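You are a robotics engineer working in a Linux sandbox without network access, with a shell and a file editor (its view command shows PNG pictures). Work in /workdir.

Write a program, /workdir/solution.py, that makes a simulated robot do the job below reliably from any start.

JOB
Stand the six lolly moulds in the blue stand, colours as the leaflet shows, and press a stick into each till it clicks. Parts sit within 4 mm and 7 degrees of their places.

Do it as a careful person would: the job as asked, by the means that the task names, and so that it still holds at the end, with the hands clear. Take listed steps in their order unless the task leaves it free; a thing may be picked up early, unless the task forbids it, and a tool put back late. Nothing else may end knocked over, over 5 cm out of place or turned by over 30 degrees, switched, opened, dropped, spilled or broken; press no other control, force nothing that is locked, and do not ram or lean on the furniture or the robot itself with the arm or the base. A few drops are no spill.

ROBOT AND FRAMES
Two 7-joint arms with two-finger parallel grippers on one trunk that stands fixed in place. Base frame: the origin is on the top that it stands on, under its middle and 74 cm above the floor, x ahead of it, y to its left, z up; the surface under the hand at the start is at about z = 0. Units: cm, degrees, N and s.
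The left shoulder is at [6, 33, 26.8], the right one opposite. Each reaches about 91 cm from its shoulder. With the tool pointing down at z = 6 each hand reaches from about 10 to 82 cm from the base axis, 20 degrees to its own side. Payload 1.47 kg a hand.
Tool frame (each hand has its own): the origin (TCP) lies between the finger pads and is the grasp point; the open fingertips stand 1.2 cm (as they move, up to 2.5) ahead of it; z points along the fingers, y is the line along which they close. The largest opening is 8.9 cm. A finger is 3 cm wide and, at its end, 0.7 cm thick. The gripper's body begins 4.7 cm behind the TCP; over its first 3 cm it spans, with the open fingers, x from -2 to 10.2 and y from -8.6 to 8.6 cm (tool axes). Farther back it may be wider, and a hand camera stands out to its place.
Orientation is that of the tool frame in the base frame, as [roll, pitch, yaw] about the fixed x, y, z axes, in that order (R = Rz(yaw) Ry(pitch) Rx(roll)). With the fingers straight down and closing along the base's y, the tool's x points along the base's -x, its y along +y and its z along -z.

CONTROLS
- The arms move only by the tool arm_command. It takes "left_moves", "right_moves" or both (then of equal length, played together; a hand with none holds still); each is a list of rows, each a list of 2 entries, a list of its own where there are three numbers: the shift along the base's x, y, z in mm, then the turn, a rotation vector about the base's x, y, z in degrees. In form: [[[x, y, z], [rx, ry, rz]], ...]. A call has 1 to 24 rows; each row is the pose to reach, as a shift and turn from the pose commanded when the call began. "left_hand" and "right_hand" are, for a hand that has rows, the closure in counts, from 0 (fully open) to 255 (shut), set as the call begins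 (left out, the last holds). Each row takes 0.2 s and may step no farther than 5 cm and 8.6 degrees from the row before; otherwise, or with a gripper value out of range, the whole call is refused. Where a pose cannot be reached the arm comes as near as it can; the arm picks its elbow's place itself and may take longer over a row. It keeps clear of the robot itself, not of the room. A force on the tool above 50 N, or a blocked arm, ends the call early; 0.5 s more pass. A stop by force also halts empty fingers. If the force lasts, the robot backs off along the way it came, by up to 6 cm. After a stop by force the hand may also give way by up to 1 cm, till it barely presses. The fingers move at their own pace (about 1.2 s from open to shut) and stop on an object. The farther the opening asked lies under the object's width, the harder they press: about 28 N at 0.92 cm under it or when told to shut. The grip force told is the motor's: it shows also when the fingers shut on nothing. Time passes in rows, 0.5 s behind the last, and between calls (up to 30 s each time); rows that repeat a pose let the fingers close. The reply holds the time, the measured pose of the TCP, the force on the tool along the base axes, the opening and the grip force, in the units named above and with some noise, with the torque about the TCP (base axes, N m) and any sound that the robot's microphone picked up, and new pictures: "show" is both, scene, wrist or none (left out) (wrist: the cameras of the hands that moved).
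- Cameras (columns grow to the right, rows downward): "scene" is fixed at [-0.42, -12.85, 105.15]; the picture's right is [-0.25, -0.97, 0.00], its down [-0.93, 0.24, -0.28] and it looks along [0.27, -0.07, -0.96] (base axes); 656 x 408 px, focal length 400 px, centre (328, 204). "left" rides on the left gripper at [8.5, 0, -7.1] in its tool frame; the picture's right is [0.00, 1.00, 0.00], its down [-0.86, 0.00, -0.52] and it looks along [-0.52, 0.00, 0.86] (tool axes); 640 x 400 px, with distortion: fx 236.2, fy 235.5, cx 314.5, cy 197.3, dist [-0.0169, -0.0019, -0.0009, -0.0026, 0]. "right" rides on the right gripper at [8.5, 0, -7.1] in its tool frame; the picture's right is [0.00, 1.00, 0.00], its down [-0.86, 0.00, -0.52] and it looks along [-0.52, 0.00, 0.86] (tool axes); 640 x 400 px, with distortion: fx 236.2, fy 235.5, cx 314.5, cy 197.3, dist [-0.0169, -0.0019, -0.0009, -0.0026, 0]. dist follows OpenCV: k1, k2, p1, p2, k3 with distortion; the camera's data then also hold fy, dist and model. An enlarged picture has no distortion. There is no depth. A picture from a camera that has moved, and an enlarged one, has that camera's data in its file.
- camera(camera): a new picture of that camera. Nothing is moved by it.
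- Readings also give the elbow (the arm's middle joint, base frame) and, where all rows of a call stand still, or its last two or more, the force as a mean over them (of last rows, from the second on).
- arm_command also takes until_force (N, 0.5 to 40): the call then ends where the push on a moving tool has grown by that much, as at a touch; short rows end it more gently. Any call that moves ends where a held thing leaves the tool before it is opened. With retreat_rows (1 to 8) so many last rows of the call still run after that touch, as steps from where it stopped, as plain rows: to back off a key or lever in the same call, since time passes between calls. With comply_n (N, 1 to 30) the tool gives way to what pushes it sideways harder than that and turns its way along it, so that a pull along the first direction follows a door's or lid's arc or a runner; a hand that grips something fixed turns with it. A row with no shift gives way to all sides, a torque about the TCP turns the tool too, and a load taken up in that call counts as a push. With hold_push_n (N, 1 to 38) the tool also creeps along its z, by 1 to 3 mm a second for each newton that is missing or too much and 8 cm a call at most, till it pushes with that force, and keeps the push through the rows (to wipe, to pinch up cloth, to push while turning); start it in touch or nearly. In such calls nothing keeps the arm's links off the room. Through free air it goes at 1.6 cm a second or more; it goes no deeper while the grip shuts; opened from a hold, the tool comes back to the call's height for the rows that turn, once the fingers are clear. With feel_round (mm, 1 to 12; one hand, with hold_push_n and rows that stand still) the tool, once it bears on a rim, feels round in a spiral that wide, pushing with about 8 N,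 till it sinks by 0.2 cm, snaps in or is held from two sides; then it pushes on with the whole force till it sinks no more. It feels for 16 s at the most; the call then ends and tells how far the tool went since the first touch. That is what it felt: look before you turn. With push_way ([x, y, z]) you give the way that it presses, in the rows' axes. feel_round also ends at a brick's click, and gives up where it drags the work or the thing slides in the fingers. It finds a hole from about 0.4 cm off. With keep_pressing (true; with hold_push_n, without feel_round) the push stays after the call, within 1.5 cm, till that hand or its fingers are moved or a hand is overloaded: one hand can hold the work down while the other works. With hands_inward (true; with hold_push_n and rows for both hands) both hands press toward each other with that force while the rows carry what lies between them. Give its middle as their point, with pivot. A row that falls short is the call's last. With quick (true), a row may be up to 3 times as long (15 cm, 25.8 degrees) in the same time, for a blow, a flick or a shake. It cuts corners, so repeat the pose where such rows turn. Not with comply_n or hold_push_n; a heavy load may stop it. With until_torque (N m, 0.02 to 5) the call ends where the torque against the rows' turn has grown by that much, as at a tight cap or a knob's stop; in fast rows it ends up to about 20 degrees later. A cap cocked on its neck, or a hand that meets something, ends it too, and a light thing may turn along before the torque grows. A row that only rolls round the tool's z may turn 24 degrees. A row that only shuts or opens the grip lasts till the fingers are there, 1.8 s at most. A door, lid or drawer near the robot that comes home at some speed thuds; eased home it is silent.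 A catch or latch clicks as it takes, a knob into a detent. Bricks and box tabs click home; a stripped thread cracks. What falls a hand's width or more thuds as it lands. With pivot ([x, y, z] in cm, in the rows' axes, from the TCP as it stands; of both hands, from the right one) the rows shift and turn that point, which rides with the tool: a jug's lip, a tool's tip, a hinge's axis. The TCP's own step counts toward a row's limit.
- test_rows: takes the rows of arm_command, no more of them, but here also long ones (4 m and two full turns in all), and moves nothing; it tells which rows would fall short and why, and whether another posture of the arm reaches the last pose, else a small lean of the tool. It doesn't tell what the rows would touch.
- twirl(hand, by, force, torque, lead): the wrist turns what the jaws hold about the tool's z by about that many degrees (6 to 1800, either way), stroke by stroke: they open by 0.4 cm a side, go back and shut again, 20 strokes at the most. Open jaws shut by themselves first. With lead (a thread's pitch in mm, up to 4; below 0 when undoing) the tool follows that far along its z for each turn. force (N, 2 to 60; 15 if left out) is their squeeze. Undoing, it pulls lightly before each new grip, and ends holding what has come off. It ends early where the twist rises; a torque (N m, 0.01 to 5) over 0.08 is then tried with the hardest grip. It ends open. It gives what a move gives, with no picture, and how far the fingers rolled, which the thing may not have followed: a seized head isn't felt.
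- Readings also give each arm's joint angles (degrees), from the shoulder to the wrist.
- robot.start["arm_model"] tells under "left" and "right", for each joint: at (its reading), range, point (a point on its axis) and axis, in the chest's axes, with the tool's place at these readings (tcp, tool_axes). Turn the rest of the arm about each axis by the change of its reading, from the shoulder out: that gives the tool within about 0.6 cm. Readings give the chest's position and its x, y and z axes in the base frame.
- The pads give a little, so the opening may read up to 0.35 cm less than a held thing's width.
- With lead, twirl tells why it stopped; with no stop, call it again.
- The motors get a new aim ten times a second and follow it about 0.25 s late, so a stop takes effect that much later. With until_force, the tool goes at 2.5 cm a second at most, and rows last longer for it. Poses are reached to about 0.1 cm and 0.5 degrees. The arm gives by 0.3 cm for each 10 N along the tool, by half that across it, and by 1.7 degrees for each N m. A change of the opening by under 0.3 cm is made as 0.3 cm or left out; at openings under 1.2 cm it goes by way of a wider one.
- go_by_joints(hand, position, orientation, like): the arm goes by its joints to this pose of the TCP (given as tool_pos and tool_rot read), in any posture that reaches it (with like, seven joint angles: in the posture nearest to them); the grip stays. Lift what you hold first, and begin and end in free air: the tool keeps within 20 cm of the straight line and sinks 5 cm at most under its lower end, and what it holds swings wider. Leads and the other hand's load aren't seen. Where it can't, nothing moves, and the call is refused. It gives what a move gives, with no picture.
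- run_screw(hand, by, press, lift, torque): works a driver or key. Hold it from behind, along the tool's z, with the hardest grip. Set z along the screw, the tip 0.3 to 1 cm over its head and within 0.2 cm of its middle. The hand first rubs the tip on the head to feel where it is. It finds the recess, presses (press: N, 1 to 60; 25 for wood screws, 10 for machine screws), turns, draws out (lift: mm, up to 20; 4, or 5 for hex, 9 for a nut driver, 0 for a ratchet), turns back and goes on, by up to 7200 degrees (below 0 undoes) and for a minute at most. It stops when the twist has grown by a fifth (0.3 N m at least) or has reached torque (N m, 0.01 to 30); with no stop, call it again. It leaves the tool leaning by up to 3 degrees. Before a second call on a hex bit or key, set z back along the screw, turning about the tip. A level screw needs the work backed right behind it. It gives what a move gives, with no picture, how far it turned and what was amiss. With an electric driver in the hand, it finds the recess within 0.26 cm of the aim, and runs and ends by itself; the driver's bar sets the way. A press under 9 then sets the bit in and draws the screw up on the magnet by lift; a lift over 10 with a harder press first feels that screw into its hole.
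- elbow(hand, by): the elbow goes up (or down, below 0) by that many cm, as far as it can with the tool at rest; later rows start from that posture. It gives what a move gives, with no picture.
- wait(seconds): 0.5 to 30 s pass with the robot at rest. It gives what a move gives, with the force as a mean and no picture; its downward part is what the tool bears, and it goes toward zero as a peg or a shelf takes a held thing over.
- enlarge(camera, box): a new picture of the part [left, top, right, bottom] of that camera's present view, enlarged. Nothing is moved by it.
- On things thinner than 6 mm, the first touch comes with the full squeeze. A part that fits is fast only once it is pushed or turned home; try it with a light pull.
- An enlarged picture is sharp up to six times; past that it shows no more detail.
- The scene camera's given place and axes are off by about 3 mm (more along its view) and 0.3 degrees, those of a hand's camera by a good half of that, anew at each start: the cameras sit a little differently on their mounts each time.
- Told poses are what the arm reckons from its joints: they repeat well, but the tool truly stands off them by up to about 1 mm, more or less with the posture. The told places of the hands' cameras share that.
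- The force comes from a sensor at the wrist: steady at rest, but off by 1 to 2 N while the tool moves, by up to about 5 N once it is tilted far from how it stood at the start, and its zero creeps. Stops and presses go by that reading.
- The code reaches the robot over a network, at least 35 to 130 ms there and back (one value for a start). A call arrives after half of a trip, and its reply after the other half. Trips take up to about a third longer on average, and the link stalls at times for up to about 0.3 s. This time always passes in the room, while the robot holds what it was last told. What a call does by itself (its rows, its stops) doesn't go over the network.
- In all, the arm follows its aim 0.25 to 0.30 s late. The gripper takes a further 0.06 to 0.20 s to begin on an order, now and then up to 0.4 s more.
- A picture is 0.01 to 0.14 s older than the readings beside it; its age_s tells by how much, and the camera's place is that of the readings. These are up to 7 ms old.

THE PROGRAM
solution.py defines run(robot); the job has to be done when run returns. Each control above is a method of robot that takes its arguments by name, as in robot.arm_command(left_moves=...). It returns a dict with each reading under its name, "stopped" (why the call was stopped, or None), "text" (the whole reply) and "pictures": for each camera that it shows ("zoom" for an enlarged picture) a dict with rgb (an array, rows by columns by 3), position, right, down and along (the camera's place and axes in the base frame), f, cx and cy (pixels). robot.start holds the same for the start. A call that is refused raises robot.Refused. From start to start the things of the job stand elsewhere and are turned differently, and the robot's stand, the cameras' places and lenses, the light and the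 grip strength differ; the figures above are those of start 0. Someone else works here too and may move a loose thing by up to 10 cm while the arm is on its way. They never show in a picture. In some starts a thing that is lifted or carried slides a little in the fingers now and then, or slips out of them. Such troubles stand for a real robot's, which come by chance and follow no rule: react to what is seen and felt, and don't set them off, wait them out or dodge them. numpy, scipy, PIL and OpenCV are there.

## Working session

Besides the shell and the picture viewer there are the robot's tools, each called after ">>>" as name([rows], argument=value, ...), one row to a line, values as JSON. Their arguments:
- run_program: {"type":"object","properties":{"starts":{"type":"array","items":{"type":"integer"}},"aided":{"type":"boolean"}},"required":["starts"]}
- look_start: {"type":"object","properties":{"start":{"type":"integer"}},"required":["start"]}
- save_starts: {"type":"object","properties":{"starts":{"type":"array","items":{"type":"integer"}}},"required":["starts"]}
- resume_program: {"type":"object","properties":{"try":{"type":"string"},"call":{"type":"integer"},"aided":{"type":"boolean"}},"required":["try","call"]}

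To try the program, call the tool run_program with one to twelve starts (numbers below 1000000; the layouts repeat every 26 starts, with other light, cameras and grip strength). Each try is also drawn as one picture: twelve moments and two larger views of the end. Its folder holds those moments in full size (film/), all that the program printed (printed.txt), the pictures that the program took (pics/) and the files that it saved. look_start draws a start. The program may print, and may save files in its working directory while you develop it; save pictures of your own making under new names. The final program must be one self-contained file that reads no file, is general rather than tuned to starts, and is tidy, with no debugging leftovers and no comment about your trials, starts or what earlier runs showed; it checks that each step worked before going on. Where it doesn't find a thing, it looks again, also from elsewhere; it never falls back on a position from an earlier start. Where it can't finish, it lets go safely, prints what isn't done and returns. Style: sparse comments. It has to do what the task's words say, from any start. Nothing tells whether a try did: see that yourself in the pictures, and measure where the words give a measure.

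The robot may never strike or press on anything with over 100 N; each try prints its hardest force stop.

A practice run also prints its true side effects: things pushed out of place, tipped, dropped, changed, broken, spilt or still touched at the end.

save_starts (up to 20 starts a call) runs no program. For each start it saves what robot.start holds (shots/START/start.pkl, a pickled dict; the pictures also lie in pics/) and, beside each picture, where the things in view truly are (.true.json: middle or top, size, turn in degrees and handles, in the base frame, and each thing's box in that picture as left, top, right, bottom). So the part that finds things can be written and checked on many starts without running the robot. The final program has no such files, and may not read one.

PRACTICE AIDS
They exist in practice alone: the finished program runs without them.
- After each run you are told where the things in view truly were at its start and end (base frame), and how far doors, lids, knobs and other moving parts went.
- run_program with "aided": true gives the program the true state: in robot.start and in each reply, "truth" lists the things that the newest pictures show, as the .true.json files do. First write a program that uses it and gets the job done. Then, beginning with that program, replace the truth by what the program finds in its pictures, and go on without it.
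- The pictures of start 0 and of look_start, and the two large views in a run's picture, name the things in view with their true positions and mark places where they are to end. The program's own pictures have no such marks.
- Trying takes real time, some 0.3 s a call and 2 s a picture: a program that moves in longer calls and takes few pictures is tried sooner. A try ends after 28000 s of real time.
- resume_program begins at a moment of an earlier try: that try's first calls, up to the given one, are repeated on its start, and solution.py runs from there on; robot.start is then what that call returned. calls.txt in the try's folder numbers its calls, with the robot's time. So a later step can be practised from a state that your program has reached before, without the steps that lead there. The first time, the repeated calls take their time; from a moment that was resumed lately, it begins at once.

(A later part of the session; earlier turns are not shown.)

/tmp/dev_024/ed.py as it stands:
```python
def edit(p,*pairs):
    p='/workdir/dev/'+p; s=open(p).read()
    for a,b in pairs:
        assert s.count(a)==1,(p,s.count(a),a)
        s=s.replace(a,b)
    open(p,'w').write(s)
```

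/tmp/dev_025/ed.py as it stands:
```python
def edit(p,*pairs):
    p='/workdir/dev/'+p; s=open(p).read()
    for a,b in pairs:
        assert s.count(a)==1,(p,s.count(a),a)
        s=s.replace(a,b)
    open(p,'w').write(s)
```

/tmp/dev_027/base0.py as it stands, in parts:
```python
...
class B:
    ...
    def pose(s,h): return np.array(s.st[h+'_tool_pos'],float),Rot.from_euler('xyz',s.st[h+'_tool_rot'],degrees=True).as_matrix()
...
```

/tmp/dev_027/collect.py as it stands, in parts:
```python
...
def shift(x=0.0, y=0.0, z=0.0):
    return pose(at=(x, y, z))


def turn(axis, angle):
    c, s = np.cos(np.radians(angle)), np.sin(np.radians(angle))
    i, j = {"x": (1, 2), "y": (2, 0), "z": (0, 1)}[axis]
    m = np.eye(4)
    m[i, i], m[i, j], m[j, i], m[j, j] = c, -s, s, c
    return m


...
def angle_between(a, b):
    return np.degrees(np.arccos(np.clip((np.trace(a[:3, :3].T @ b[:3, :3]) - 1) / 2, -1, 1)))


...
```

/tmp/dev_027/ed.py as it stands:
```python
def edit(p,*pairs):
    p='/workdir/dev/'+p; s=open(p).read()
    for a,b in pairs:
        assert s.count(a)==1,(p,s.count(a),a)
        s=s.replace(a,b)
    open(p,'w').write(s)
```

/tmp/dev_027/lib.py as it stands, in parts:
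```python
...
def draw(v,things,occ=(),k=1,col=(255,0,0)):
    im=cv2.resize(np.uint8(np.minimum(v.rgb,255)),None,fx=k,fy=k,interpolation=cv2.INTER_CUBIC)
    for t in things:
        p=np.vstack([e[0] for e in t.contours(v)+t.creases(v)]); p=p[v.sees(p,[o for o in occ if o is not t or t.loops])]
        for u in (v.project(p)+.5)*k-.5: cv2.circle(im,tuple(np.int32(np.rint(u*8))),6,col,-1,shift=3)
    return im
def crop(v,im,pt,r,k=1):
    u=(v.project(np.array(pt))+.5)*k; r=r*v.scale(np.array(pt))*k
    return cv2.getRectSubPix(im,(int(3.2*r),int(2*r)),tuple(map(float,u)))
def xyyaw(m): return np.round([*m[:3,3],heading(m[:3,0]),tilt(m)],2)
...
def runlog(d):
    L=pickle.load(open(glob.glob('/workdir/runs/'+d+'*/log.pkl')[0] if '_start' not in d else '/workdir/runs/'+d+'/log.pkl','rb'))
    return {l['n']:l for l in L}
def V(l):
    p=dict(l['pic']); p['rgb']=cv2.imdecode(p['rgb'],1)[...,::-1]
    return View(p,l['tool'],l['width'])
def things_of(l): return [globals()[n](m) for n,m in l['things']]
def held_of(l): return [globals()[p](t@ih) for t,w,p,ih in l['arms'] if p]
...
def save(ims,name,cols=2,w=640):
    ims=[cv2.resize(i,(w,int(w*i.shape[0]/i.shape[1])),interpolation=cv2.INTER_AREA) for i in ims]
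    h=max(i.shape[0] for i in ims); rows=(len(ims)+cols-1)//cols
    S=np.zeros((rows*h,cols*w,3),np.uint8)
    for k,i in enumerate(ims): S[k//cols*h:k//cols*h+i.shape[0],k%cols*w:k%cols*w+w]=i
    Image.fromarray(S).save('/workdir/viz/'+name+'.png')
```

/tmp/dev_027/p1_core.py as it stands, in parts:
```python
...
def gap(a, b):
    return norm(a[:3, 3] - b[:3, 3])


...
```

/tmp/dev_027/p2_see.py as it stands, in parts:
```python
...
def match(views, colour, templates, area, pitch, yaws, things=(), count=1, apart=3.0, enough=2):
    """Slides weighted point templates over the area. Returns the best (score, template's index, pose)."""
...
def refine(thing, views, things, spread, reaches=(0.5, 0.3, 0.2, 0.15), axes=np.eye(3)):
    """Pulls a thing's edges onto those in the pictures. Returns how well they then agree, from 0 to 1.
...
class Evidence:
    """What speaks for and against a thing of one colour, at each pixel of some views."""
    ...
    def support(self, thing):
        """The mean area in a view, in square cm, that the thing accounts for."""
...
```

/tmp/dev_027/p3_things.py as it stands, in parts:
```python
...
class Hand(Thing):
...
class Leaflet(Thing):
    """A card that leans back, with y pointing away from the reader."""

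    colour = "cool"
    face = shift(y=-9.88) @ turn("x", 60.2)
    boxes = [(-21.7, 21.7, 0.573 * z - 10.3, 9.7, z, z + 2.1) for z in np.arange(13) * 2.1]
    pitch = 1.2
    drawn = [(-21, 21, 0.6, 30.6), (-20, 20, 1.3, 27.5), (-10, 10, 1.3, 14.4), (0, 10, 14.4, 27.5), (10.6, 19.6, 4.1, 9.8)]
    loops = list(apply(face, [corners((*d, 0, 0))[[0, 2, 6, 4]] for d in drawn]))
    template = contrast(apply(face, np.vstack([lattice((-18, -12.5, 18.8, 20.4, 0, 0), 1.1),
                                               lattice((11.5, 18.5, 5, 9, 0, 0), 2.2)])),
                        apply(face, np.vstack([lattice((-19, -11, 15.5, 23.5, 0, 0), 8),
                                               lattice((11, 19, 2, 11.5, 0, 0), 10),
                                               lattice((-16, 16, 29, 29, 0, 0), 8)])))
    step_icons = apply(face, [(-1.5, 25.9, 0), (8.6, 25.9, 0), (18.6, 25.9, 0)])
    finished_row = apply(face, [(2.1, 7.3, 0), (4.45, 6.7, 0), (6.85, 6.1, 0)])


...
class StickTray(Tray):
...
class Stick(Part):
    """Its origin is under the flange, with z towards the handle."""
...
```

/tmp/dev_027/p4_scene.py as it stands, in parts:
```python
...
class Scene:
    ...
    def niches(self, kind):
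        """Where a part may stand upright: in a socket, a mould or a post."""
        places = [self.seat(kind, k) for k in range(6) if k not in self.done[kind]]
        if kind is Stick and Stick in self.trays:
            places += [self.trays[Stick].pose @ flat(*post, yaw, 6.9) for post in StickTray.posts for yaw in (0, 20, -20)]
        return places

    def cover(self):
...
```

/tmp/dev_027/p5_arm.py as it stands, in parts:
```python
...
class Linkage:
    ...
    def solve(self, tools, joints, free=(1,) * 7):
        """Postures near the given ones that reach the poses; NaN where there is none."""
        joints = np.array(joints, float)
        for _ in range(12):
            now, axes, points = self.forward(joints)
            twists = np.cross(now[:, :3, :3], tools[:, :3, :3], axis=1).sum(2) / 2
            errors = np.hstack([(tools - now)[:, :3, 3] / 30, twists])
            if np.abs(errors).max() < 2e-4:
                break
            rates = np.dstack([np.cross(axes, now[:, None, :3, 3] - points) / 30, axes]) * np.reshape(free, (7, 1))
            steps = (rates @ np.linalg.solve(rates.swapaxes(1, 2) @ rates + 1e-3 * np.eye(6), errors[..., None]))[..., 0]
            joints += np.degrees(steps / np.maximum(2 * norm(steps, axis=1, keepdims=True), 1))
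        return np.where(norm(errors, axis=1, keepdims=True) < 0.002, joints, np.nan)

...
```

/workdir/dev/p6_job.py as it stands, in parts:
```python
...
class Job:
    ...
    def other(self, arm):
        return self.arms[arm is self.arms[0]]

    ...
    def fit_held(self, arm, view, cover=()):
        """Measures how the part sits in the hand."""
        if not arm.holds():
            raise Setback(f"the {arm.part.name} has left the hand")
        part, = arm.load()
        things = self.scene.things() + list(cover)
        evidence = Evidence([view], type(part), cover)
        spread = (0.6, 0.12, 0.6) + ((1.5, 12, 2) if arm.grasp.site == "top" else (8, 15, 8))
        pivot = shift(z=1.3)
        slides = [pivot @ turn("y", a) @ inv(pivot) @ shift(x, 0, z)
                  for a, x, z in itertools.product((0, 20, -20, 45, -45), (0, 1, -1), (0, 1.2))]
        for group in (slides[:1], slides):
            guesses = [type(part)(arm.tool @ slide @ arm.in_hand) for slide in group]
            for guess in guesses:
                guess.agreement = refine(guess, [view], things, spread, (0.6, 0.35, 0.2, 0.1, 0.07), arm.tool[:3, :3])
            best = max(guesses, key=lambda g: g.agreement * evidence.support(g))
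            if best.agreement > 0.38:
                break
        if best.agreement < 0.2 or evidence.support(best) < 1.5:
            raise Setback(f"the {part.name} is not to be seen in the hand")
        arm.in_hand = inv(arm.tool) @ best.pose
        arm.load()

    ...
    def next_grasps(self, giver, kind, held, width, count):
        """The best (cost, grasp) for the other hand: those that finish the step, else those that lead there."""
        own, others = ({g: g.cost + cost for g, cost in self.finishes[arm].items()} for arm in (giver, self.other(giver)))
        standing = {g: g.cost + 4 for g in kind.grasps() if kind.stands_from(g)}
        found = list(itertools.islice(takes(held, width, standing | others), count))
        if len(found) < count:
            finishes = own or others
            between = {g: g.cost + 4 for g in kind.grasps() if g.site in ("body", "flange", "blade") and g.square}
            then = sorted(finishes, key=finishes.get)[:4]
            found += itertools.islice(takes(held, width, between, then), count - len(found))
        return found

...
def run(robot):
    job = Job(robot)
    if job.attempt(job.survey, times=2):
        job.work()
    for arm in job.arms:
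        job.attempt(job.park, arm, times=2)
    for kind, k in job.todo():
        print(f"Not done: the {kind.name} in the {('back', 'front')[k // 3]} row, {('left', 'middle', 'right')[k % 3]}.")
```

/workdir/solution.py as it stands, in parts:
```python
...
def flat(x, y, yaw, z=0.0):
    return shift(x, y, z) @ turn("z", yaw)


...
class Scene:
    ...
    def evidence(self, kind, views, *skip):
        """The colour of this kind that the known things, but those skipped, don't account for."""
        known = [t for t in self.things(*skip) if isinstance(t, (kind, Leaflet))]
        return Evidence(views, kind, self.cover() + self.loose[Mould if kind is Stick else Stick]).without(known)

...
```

```bash
cd /workdir && python - <<'EOF'
exec(open('dev/lib.py').read())
L=runlog('027_start83')
l=L[254]; v=V(l)
pre=held_of(l)[0]
t,w,p,ih=l['arms'][1]
print(xyyaw(pre.pose), l['hand'])
res=[]
hand=Hand(t,w)
pivot = shift(z=1.3)
ev=Evidence([v],Stick,[hand])
ims=[draw(v,[],k=1),draw(v,[pre],[hand])]
for a,x,z in itertools.product((0,20,-20,45,-45),(0,1,-1),(0,1.2)):
    g=Stick(t@pivot@turn('y',a)@inv(pivot)@shift(x,0,z)@ih)
    q=refine(g,[v],[hand],(0.6,0.12,0.6,8,15,8),(0.6,0.35,0.2,0.1,0.07),t[:3,:3])
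    d=inv(t)@g.pose@inv(ih)
    res.append((q*ev.support(g),q,ev.support(g),a,x,z,d[:3,3].round(2),Rotation.from_matrix(d[:3,:3]).as_rotvec(degrees=True).round(1),g))
print(res[0][:-1])
ims.append(draw(v,[res[0][-1]],[hand]))
res.sort(key=lambda r:-r[0])
for r in res[:6]: print(r[:-1])
ims.append(draw(v,[res[0][-1]],[hand]))
save(ims,'h83')
EOF
```

```text
[  31.39    6.07   11.51 -179.77   62.29] left
(np.float64(7.414383782486198), np.float64(0.4254419827456357), np.float64(17.427485023073352), 0, 0, 0, array([1.08, 0.01, 0.5 ]), array([  0.1, -15.1,   0.4]))
(np.float64(9.447741153912933), np.float64(0.5227516932229552), np.float64(18.073095269503874), 0, 1, 0, array([0.46, 0.09, 0.8 ]), array([-0.6,  8.9, -1.6]))
(np.float64(9.259470323399396), np.float64(0.5161108630781401), np.float64(17.94085531967866), 0, 1, 1.2, array([0.36, 0.07, 0.86]), array([-0.2,  9. , -0.8]))
(np.float64(9.20828137894219), np.float64(0.5096690388213401), np.float64(18.06717826187215), 20, 1, 1.2, array([0.5 , 0.09, 0.78]), array([-1.1,  9.3, -2.2]))
(np.float64(8.964031921410616), np.float64(0.5025234981254916), np.float64(17.838035345308555), 20, 0, 1.2, array([0.28, 0.06, 0.89]), array([-0.1,  9.7, -0.8]))
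(np.float64(8.846909103809319), np.float64(0.48991623027685743), np.float64(18.05800370975631), 20, 1, 0, array([0.53, 0.09, 0.76]), array([-1.1,  9.2, -2.5]))
(np.float64(8.810477719182337), np.float64(0.49354968414661365), np.float64(17.85124781189223), 20, 0, 0, array([0.29, 0.06, 0.88]), array([-0.2,  9.8, -1. ]))
```

View /workdir/viz/h83.png

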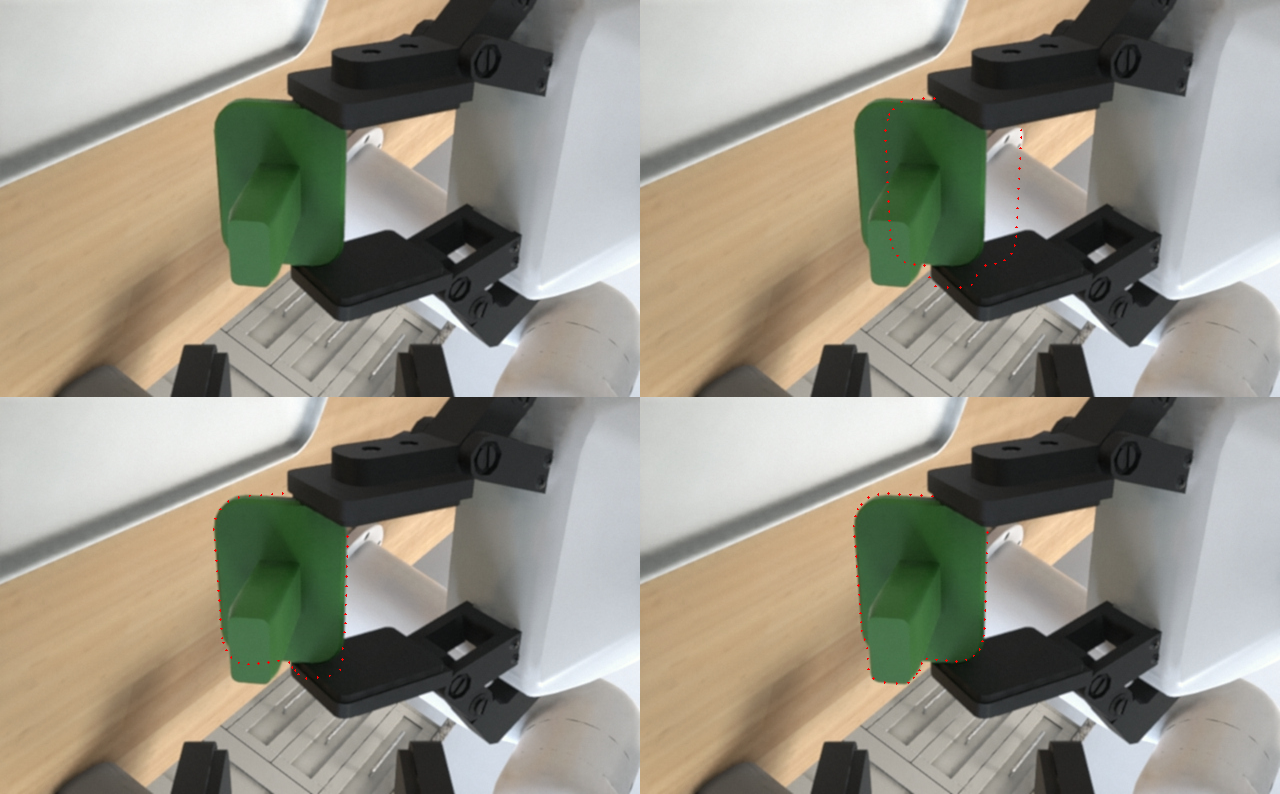

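```bash
cd /workdir && cat > /tmp/fh.py <<'EOF'
import os
os.environ['OMP_NUM_THREADS']=os.environ['OPENBLAS_NUM_THREADS']='1'
exec(open('/workdir/dev/lib.py').read())
cv2.setNumThreads(1)
for d in sorted(glob.glob('/workdir/runs/%s_start*'%sys.argv[1])):
    name=os.path.basename(d); L=runlog(name); cnt=0
    for line in open(d+'/log.txt'):
        m=re.match(r'#(\d+) held (\w+) (\w+) ',line)
        if not m: continue
        n,hn,site=int(m[1]),m[2],m[3]; l=L[n]; v=V(l)
        t,w,p,ih=l['arms'][hn=='right']; kind=globals()[p]
        cover=[Hand(t,w)] if l['hand']!=hn else []
        things=things_of(l)+cover
        ev=Evidence([v],kind,cover)
        spread=(0.6, 0.12, 0.6) + ((1.5, 12, 2) if site == "top" else (8, 15, 8))
        pivot=shift(z=1.3); res=[]
        g=kind(t@ih); q=refine(g,[v],things,spread,(0.6,0.35,0.2,0.1,0.07),t[:3,:3]); cnt+=1
        moved=gap(g.pose,t@ih)
        if not cover and moved<0.45 and q>.45: continue
        for a,x,z in itertools.product((0,20,-20,45,-45),(0,1,-1),(0,1.2)):
            h=kind(t@pivot@turn('y',a)@inv(pivot)@shift(x,0,z)@ih)
            h.q=refine(h,[v],things,spread,(0.6,0.35,0.2,0.1,0.07),t[:3,:3]); res.append(h)
        b=max(res,key=lambda h:h.q*ev.support(h))
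        if gap(b.pose,g.pose)>0.25 or angle_between(b.pose,g.pose)>4:
            print(name,n,p,site,'other' if cover else 'own','first q%.2f moved %.2f %.0f'%(q,moved,angle_between(g.pose,t@ih)),'wide q%.2f differs %.2f %.1f'%(b.q,gap(b.pose,g.pose),angle_between(b.pose,g.pose)),flush=True)
    print(name,cnt,flush=True)
EOF
(timeout 560 python /tmp/fh.py 027 > /tmp/f1.txt 2>&1 & timeout 560 python /tmp/fh.py 025 > /tmp/f2.txt 2>&1; wait; cat /tmp/f1.txt /tmp/f2.txt)
```

```text
027_start47 17
027_start50 16
027_start51 117 Mould top own first q0.39 moved 1.21 0 wide q0.44 differs 0.34 0.4
027_start51 284 Stick flange other first q0.63 moved 0.48 3 wide q0.67 differs 0.17 5.0
027_start51 23
027_start52 17
027_start54 266 Stick blade other first q0.62 moved 0.23 1 wide q0.62 differs 0.27 3.9
027_start54 17
027_start58 18
027_start59 18
027_start65 274 Stick top own first q0.45 moved 0.15 1 wide q0.45 differs 0.14 4.3
027_start65 15
027_start79 19
027_start81 18
027_start82 169 Mould body other first q0.17 moved 0.18 4 wide q0.36 differs 1.64 5.6
027_start82 496 Stick flange other first q0.54 moved 0.76 7 wide q0.64 differs 0.28 5.2
027_start82 18
027_start83 102 Mould top own first q0.39 moved 0.95 2 wide q0.33 differs 4.19 43.6
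027_start83 254 Stick flange other first q0.42 moved 0.94 15 wide q0.52 differs 0.15 24.2
027_start83 23
025_start34 17
025_start35 320 Stick flange other first q0.43 moved 0.71 6 wide q0.61 differs 0.13 10.7
025_start35 23
025_start36 17
025_start37 17
025_start38 286 Stick blade other first q0.41 moved 1.23 7 wide q0.65 differs 0.05 13.7
025_start38 18
025_start40 16
025_start41 17
025_start42 16
025_start43 19
025_start44 203 Mould top own first q0.31 moved 0.65 1 wide q0.49 differs 1.08 0.6
025_start44 440 Stick top own first q0.50 moved 0.66 2 wide q0.56 differs 0.30 2.1
025_start44 17
025_start45 19
025_start46 291 Stick flange other first q0.71 moved 0.36 3 wide q0.71 differs 0.17 4.8
025_start46 16
```

```bash
cd /workdir && cat > /tmp/fh2.py <<'EOF'
import os
os.environ['OMP_NUM_THREADS']=os.environ['OPENBLAS_NUM_THREADS']='1'
exec(open('/workdir/dev/lib.py').read())
ims=[]
for name,n,hn in (('027_start83',102,None),('027_start51',117,None),('025_start44',203,None),('027_start82',169,None)):
    L=runlog(name); l=L[n]; v=V(l)
    line=[x for x in open('/workdir/runs/%s/log.txt'%name) if x.startswith('#%d held'%n)][0]; print(name,line.strip())
    hn,site=line.split()[2:4]
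    t,w,p,ih=l['arms'][hn=='right']; kind=globals()[p]
    cover=[Hand(t,w)] if l['hand']!=hn else []
    things=things_of(l)+cover; ev=Evidence([v],kind,cover)
    spread=(0.6, 0.12, 0.6) + ((1.5, 12, 2) if site == "top" else (8, 15, 8))
    pivot=shift(z=1.3); res=[]
    for a,x,z in itertools.product((0,20,-20,45,-45),(0,1,-1),(0,1.2)):
        h=kind(t@pivot@turn('y',a)@inv(pivot)@shift(x,0,z)@ih)
        h.q=refine(h,[v],things,spread,(0.6,0.35,0.2,0.1,0.07),t[:3,:3]); h.s=ev.support(h); h.k=(a,x,z); res.append(h)
    for key in (lambda h:h.q*h.s, lambda h:h.q):
        for h in sorted(res,key=key)[::-1][:3]:
            d=inv(t)@h.pose@inv(ih); print('   ',h.k,'q%.2f s%.1f'%(h.q,h.s),d[:3,3],Rotation.from_matrix(d[:3,:3]).as_rotvec(degrees=True).round(1))
        b=max(res,key=key); ims.append(crop(v,draw(v,[b],cover,k=2),b.middle,5,2))
save(ims,'h2',cols=4,w=400)
EOF
python /tmp/fh2.py
```

```text
027_start83 #102 held right top d [-0.13 -0.01 -0.78] [0.1 2.4 0.6]  1 Mo0.39
    (45, -1, 1.2) q0.33 s17.3 [-0.93  0.02  1.85] [ 0.1 45.5 -0.1]
    (0, 1, 0) q0.40 s12.3 [-0.04  0.02 -0.97] [0.1 2.6 0. ]
    (0, 0, 0) q0.39 s12.3 [-0.09  0.02 -0.94] [0.1 1.9 0.2]
    (0, 1, 0) q0.40 s12.3 [-0.04  0.02 -0.97] [0.1 2.6 0. ]
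    (0, 0, 0) q0.39 s12.3 [-0.09  0.02 -0.94] [0.1 1.9 0.2]
    (20, -1, 0) q0.36 s12.4 [-0.04  0.03 -0.97] [0.2 3.  0. ]
027_start51 #117 held right top d [0.03 0.01 1.21] [-0.1  0.5 -0.2]  1 Mo0.39
    (0, -1, 1.2) q0.44 s14.6 [-0.15 -0.02  1.43] [-0.3 -0.1  0.4]
    (0, 1, 1.2) q0.42 s14.1 [-0.02 -0.02  1.35] [ 0.   1.5 -0.1]
    (0, 0, 1.2) q0.42 s14.2 [-0.02 -0.03  1.32] [-0.1  0.6  0.2]
    (0, -1, 1.2) q0.44 s14.6 [-0.15 -0.02  1.43] [-0.3 -0.1  0.4]
    (0, 1, 1.2) q0.42 s14.1 [-0.02 -0.02  1.35] [ 0.   1.5 -0.1]
    (0, 0, 1.2) q0.42 s14.2 [-0.02 -0.03  1.32] [-0.1  0.6  0.2]
025_start44 #203 held right top d [-0.06  0.02  1.66] [ 0.3 -0.1  0.1]  31 Mo0.21 Mo0.22 Mo0.16 Mo0.21 Mo0.13 Mo0.16
    (0, 0, 1.2) q0.49 s16.3 [-0.08  0.03  1.66] [0.1 0.2 0.1]
    (0, -1, 1.2) q0.49 s16.3 [-0.1   0.03  1.68] [0.  0.1 0.1]
    (0, 1, 1.2) q0.46 s16.1 [-0.03  0.03  1.61] [0.  0.9 0. ]
    (0, 0, 1.2) q0.49 s16.3 [-0.08  0.03  1.66] [0.1 0.2 0.1]
    (0, -1, 1.2) q0.49 s16.3 [-0.1   0.03  1.68] [0.  0.1 0.1]
    (0, 1, 1.2) q0.46 s16.1 [-0.03  0.03  1.61] [0.  0.9 0. ]
027_start82 #169 held right body d [0.02 0.02 1.65] [-0.9 -1.6 -0.3]  31 Mo0.13 Mo0.15 Mo0.21 Mo0.11 Mo0.10 Mo0.11
    (0, 0, 1.2) q0.36 s9.2 [0.05 0.02 1.63] [-0.7 -1.7 -0.2]
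    (0, 1, 1.2) q0.30 s10.3 [1.12 0.05 1.39] [-0.9 -2.5 -0.8]
    (20, 1, 1.2) q0.25 s12.2 [ 0.91  0.07 -0.06] [-0.5 13.4 -1.3]
    (0, 0, 1.2) q0.36 s9.2 [0.05 0.02 1.63] [-0.7 -1.7 -0.2]
    (0, -1, 1.2) q0.31 s8.8 [-0.46  0.03  1.74] [-0.4 -1.3 -0.3]
    (0, 1, 1.2) q0.30 s10.3 [1.12 0.05 1.39] [-0.9 -2.5 -0.8]
```

View /workdir/viz/h2.png

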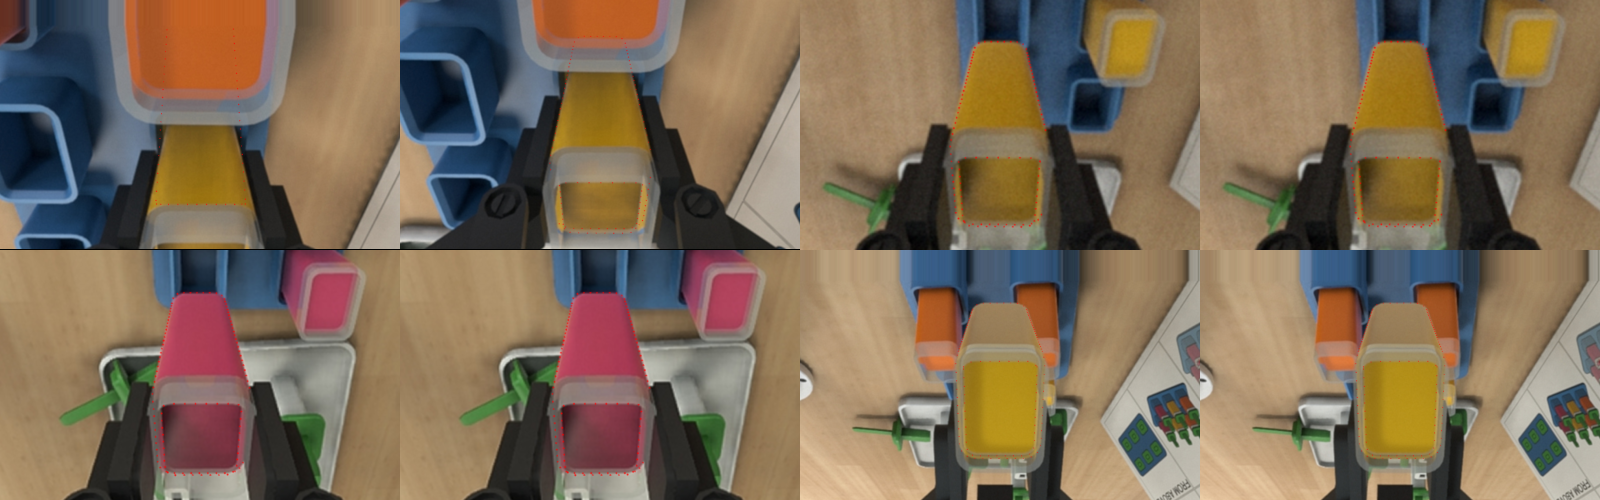

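```bash
cd /workdir && python - <<'EOF'
exec(open('dev/ed.py').read())
edit('p6_job.py',
("""key=lambda g: g.agreement * evidence.support(g))
            if best.agreement > 0.38:""","""key=lambda g: g.agreement ** 2 * evidence.support(g))
            if best.agreement > (0.55 if cover else 0.38):"""))
EOF
./build.sh final; awk 'length>120{print FILENAME": "FNR": "length}' dev/p*.py; python -m pyflakes solution.py 2>&1 | head; grep -n "#" solution.py | grep -v -- "----" 
```

```text
1803 solution.py
dev/p3_things.py: 123: 123
dev/p4_scene.py: 147: 122
dev/p5_arm.py: 48: 121
dev/p6_job.py: 316: 122
dev/p6_job.py: 597: 121
python3.13: No module named pyflakes
616:    pose: np.ndarray  # the tool in the part's frame, before the fingers close
617:    settled: np.ndarray  # the same once the pads have squared the part up
689:    # name, a frame with the closing line as y, width, half sizes of the patch, cost
1030:    # the joint angles beyond which a posture counts as strained, and as out of the question
1211:# bearing, radius, height, lean and yaw of the tool for a look across the table
```

```bash
cd /workdir && python - <<'EOF'
exec(open('dev/ed.py').read())
edit('p3_things.py',
("""    drawn = [(-21, 21, 0.6, 30.6), (-20, 20, 1.3, 27.5), (-10, 10, 1.3, 14.4), (0, 10, 14.4, 27.5), (10.6, 19.6, 4.1, 9.8)]
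""","""    drawn = [(-21, 21, 0.6, 30.6), (-20, 20, 1.3, 27.5), (-10, 10, 1.3, 14.4), (0, 10, 14.4, 27.5),
             (10.6, 19.6, 4.1, 9.8)]
"""))
edit('p4_scene.py',
("""            places += [self.trays[Stick].pose @ flat(*post, yaw, 6.9) for post in StickTray.posts for yaw in (0, 20, -20)]
""","""            places += [self.trays[Stick].pose @ flat(*post, yaw, 6.9)
                       for post in StickTray.posts for yaw in (0, 20, -20)]
"""))
edit('p5_arm.py',
("""            steps = (rates @ np.linalg.solve(rates.swapaxes(1, 2) @ rates + 1e-3 * np.eye(6), errors[..., None]))[..., 0]
""","""            damped = rates.swapaxes(1, 2) @ rates + 1e-3 * np.eye(6)
            steps = (rates @ np.linalg.solve(damped, errors[..., None]))[..., 0]
"""))
edit('p6_job.py',
("""        own, others = ({g: g.cost + cost for g, cost in self.finishes[arm].items()} for arm in (giver, self.other(giver)))
""","""        own, others = ({g: g.cost + cost for g, cost in self.finishes[arm].items()}
                       for arm in (giver, self.other(giver)))
"""),
("""        print(f"Not done: the {kind.name} in the {('back', 'front')[k // 3]} row, {('left', 'middle', 'right')[k % 3]}.")
""","""        row, column = ("back", "front")[k // 3], ("left", "middle", "right")[k % 3]
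        print(f"Not done: the {kind.name} in the {row} row, {column}.")
"""))
EOF
./build.sh final; awk 'length>120' solution.py; python - <<'EOF'
import ast,re
src=open('/workdir/solution.py').read(); t=ast.parse(src)
names=set()
for n in ast.walk(t):
    if isinstance(n,(ast.FunctionDef,ast.ClassDef)): names.add(n.name)
    if isinstance(n,(ast.Import,ast.ImportFrom)): names|={a.asname or a.name for a in n.names}
    if isinstance(n,ast.Name) and isinstance(n.ctx,ast.Store): names.add(n.id)
    if isinstance(n,ast.Attribute) and isinstance(n.ctx,ast.Store): names.add(n.attr)
print('used once:',[n for n in sorted(names) if len(re.findall(r'\b%s\b'%n,src))<2])
EOF
grep -n -i -E "open\(|pickle|truth|debug|trial|start [0-9]" solution.py; python dev/mock.py "[3]" 0; cp -r dev /tmp/dev_028; md5sum solution.py
```

```text
1808 solution.py
used once: ['run']
3 0 ok [] calls 358 clock 639 ho 6 unw 8 cpu 26 stand [ 37. -28.  -7.]
56a1994ea293e8b59653ce54795ca894  solution.py
```

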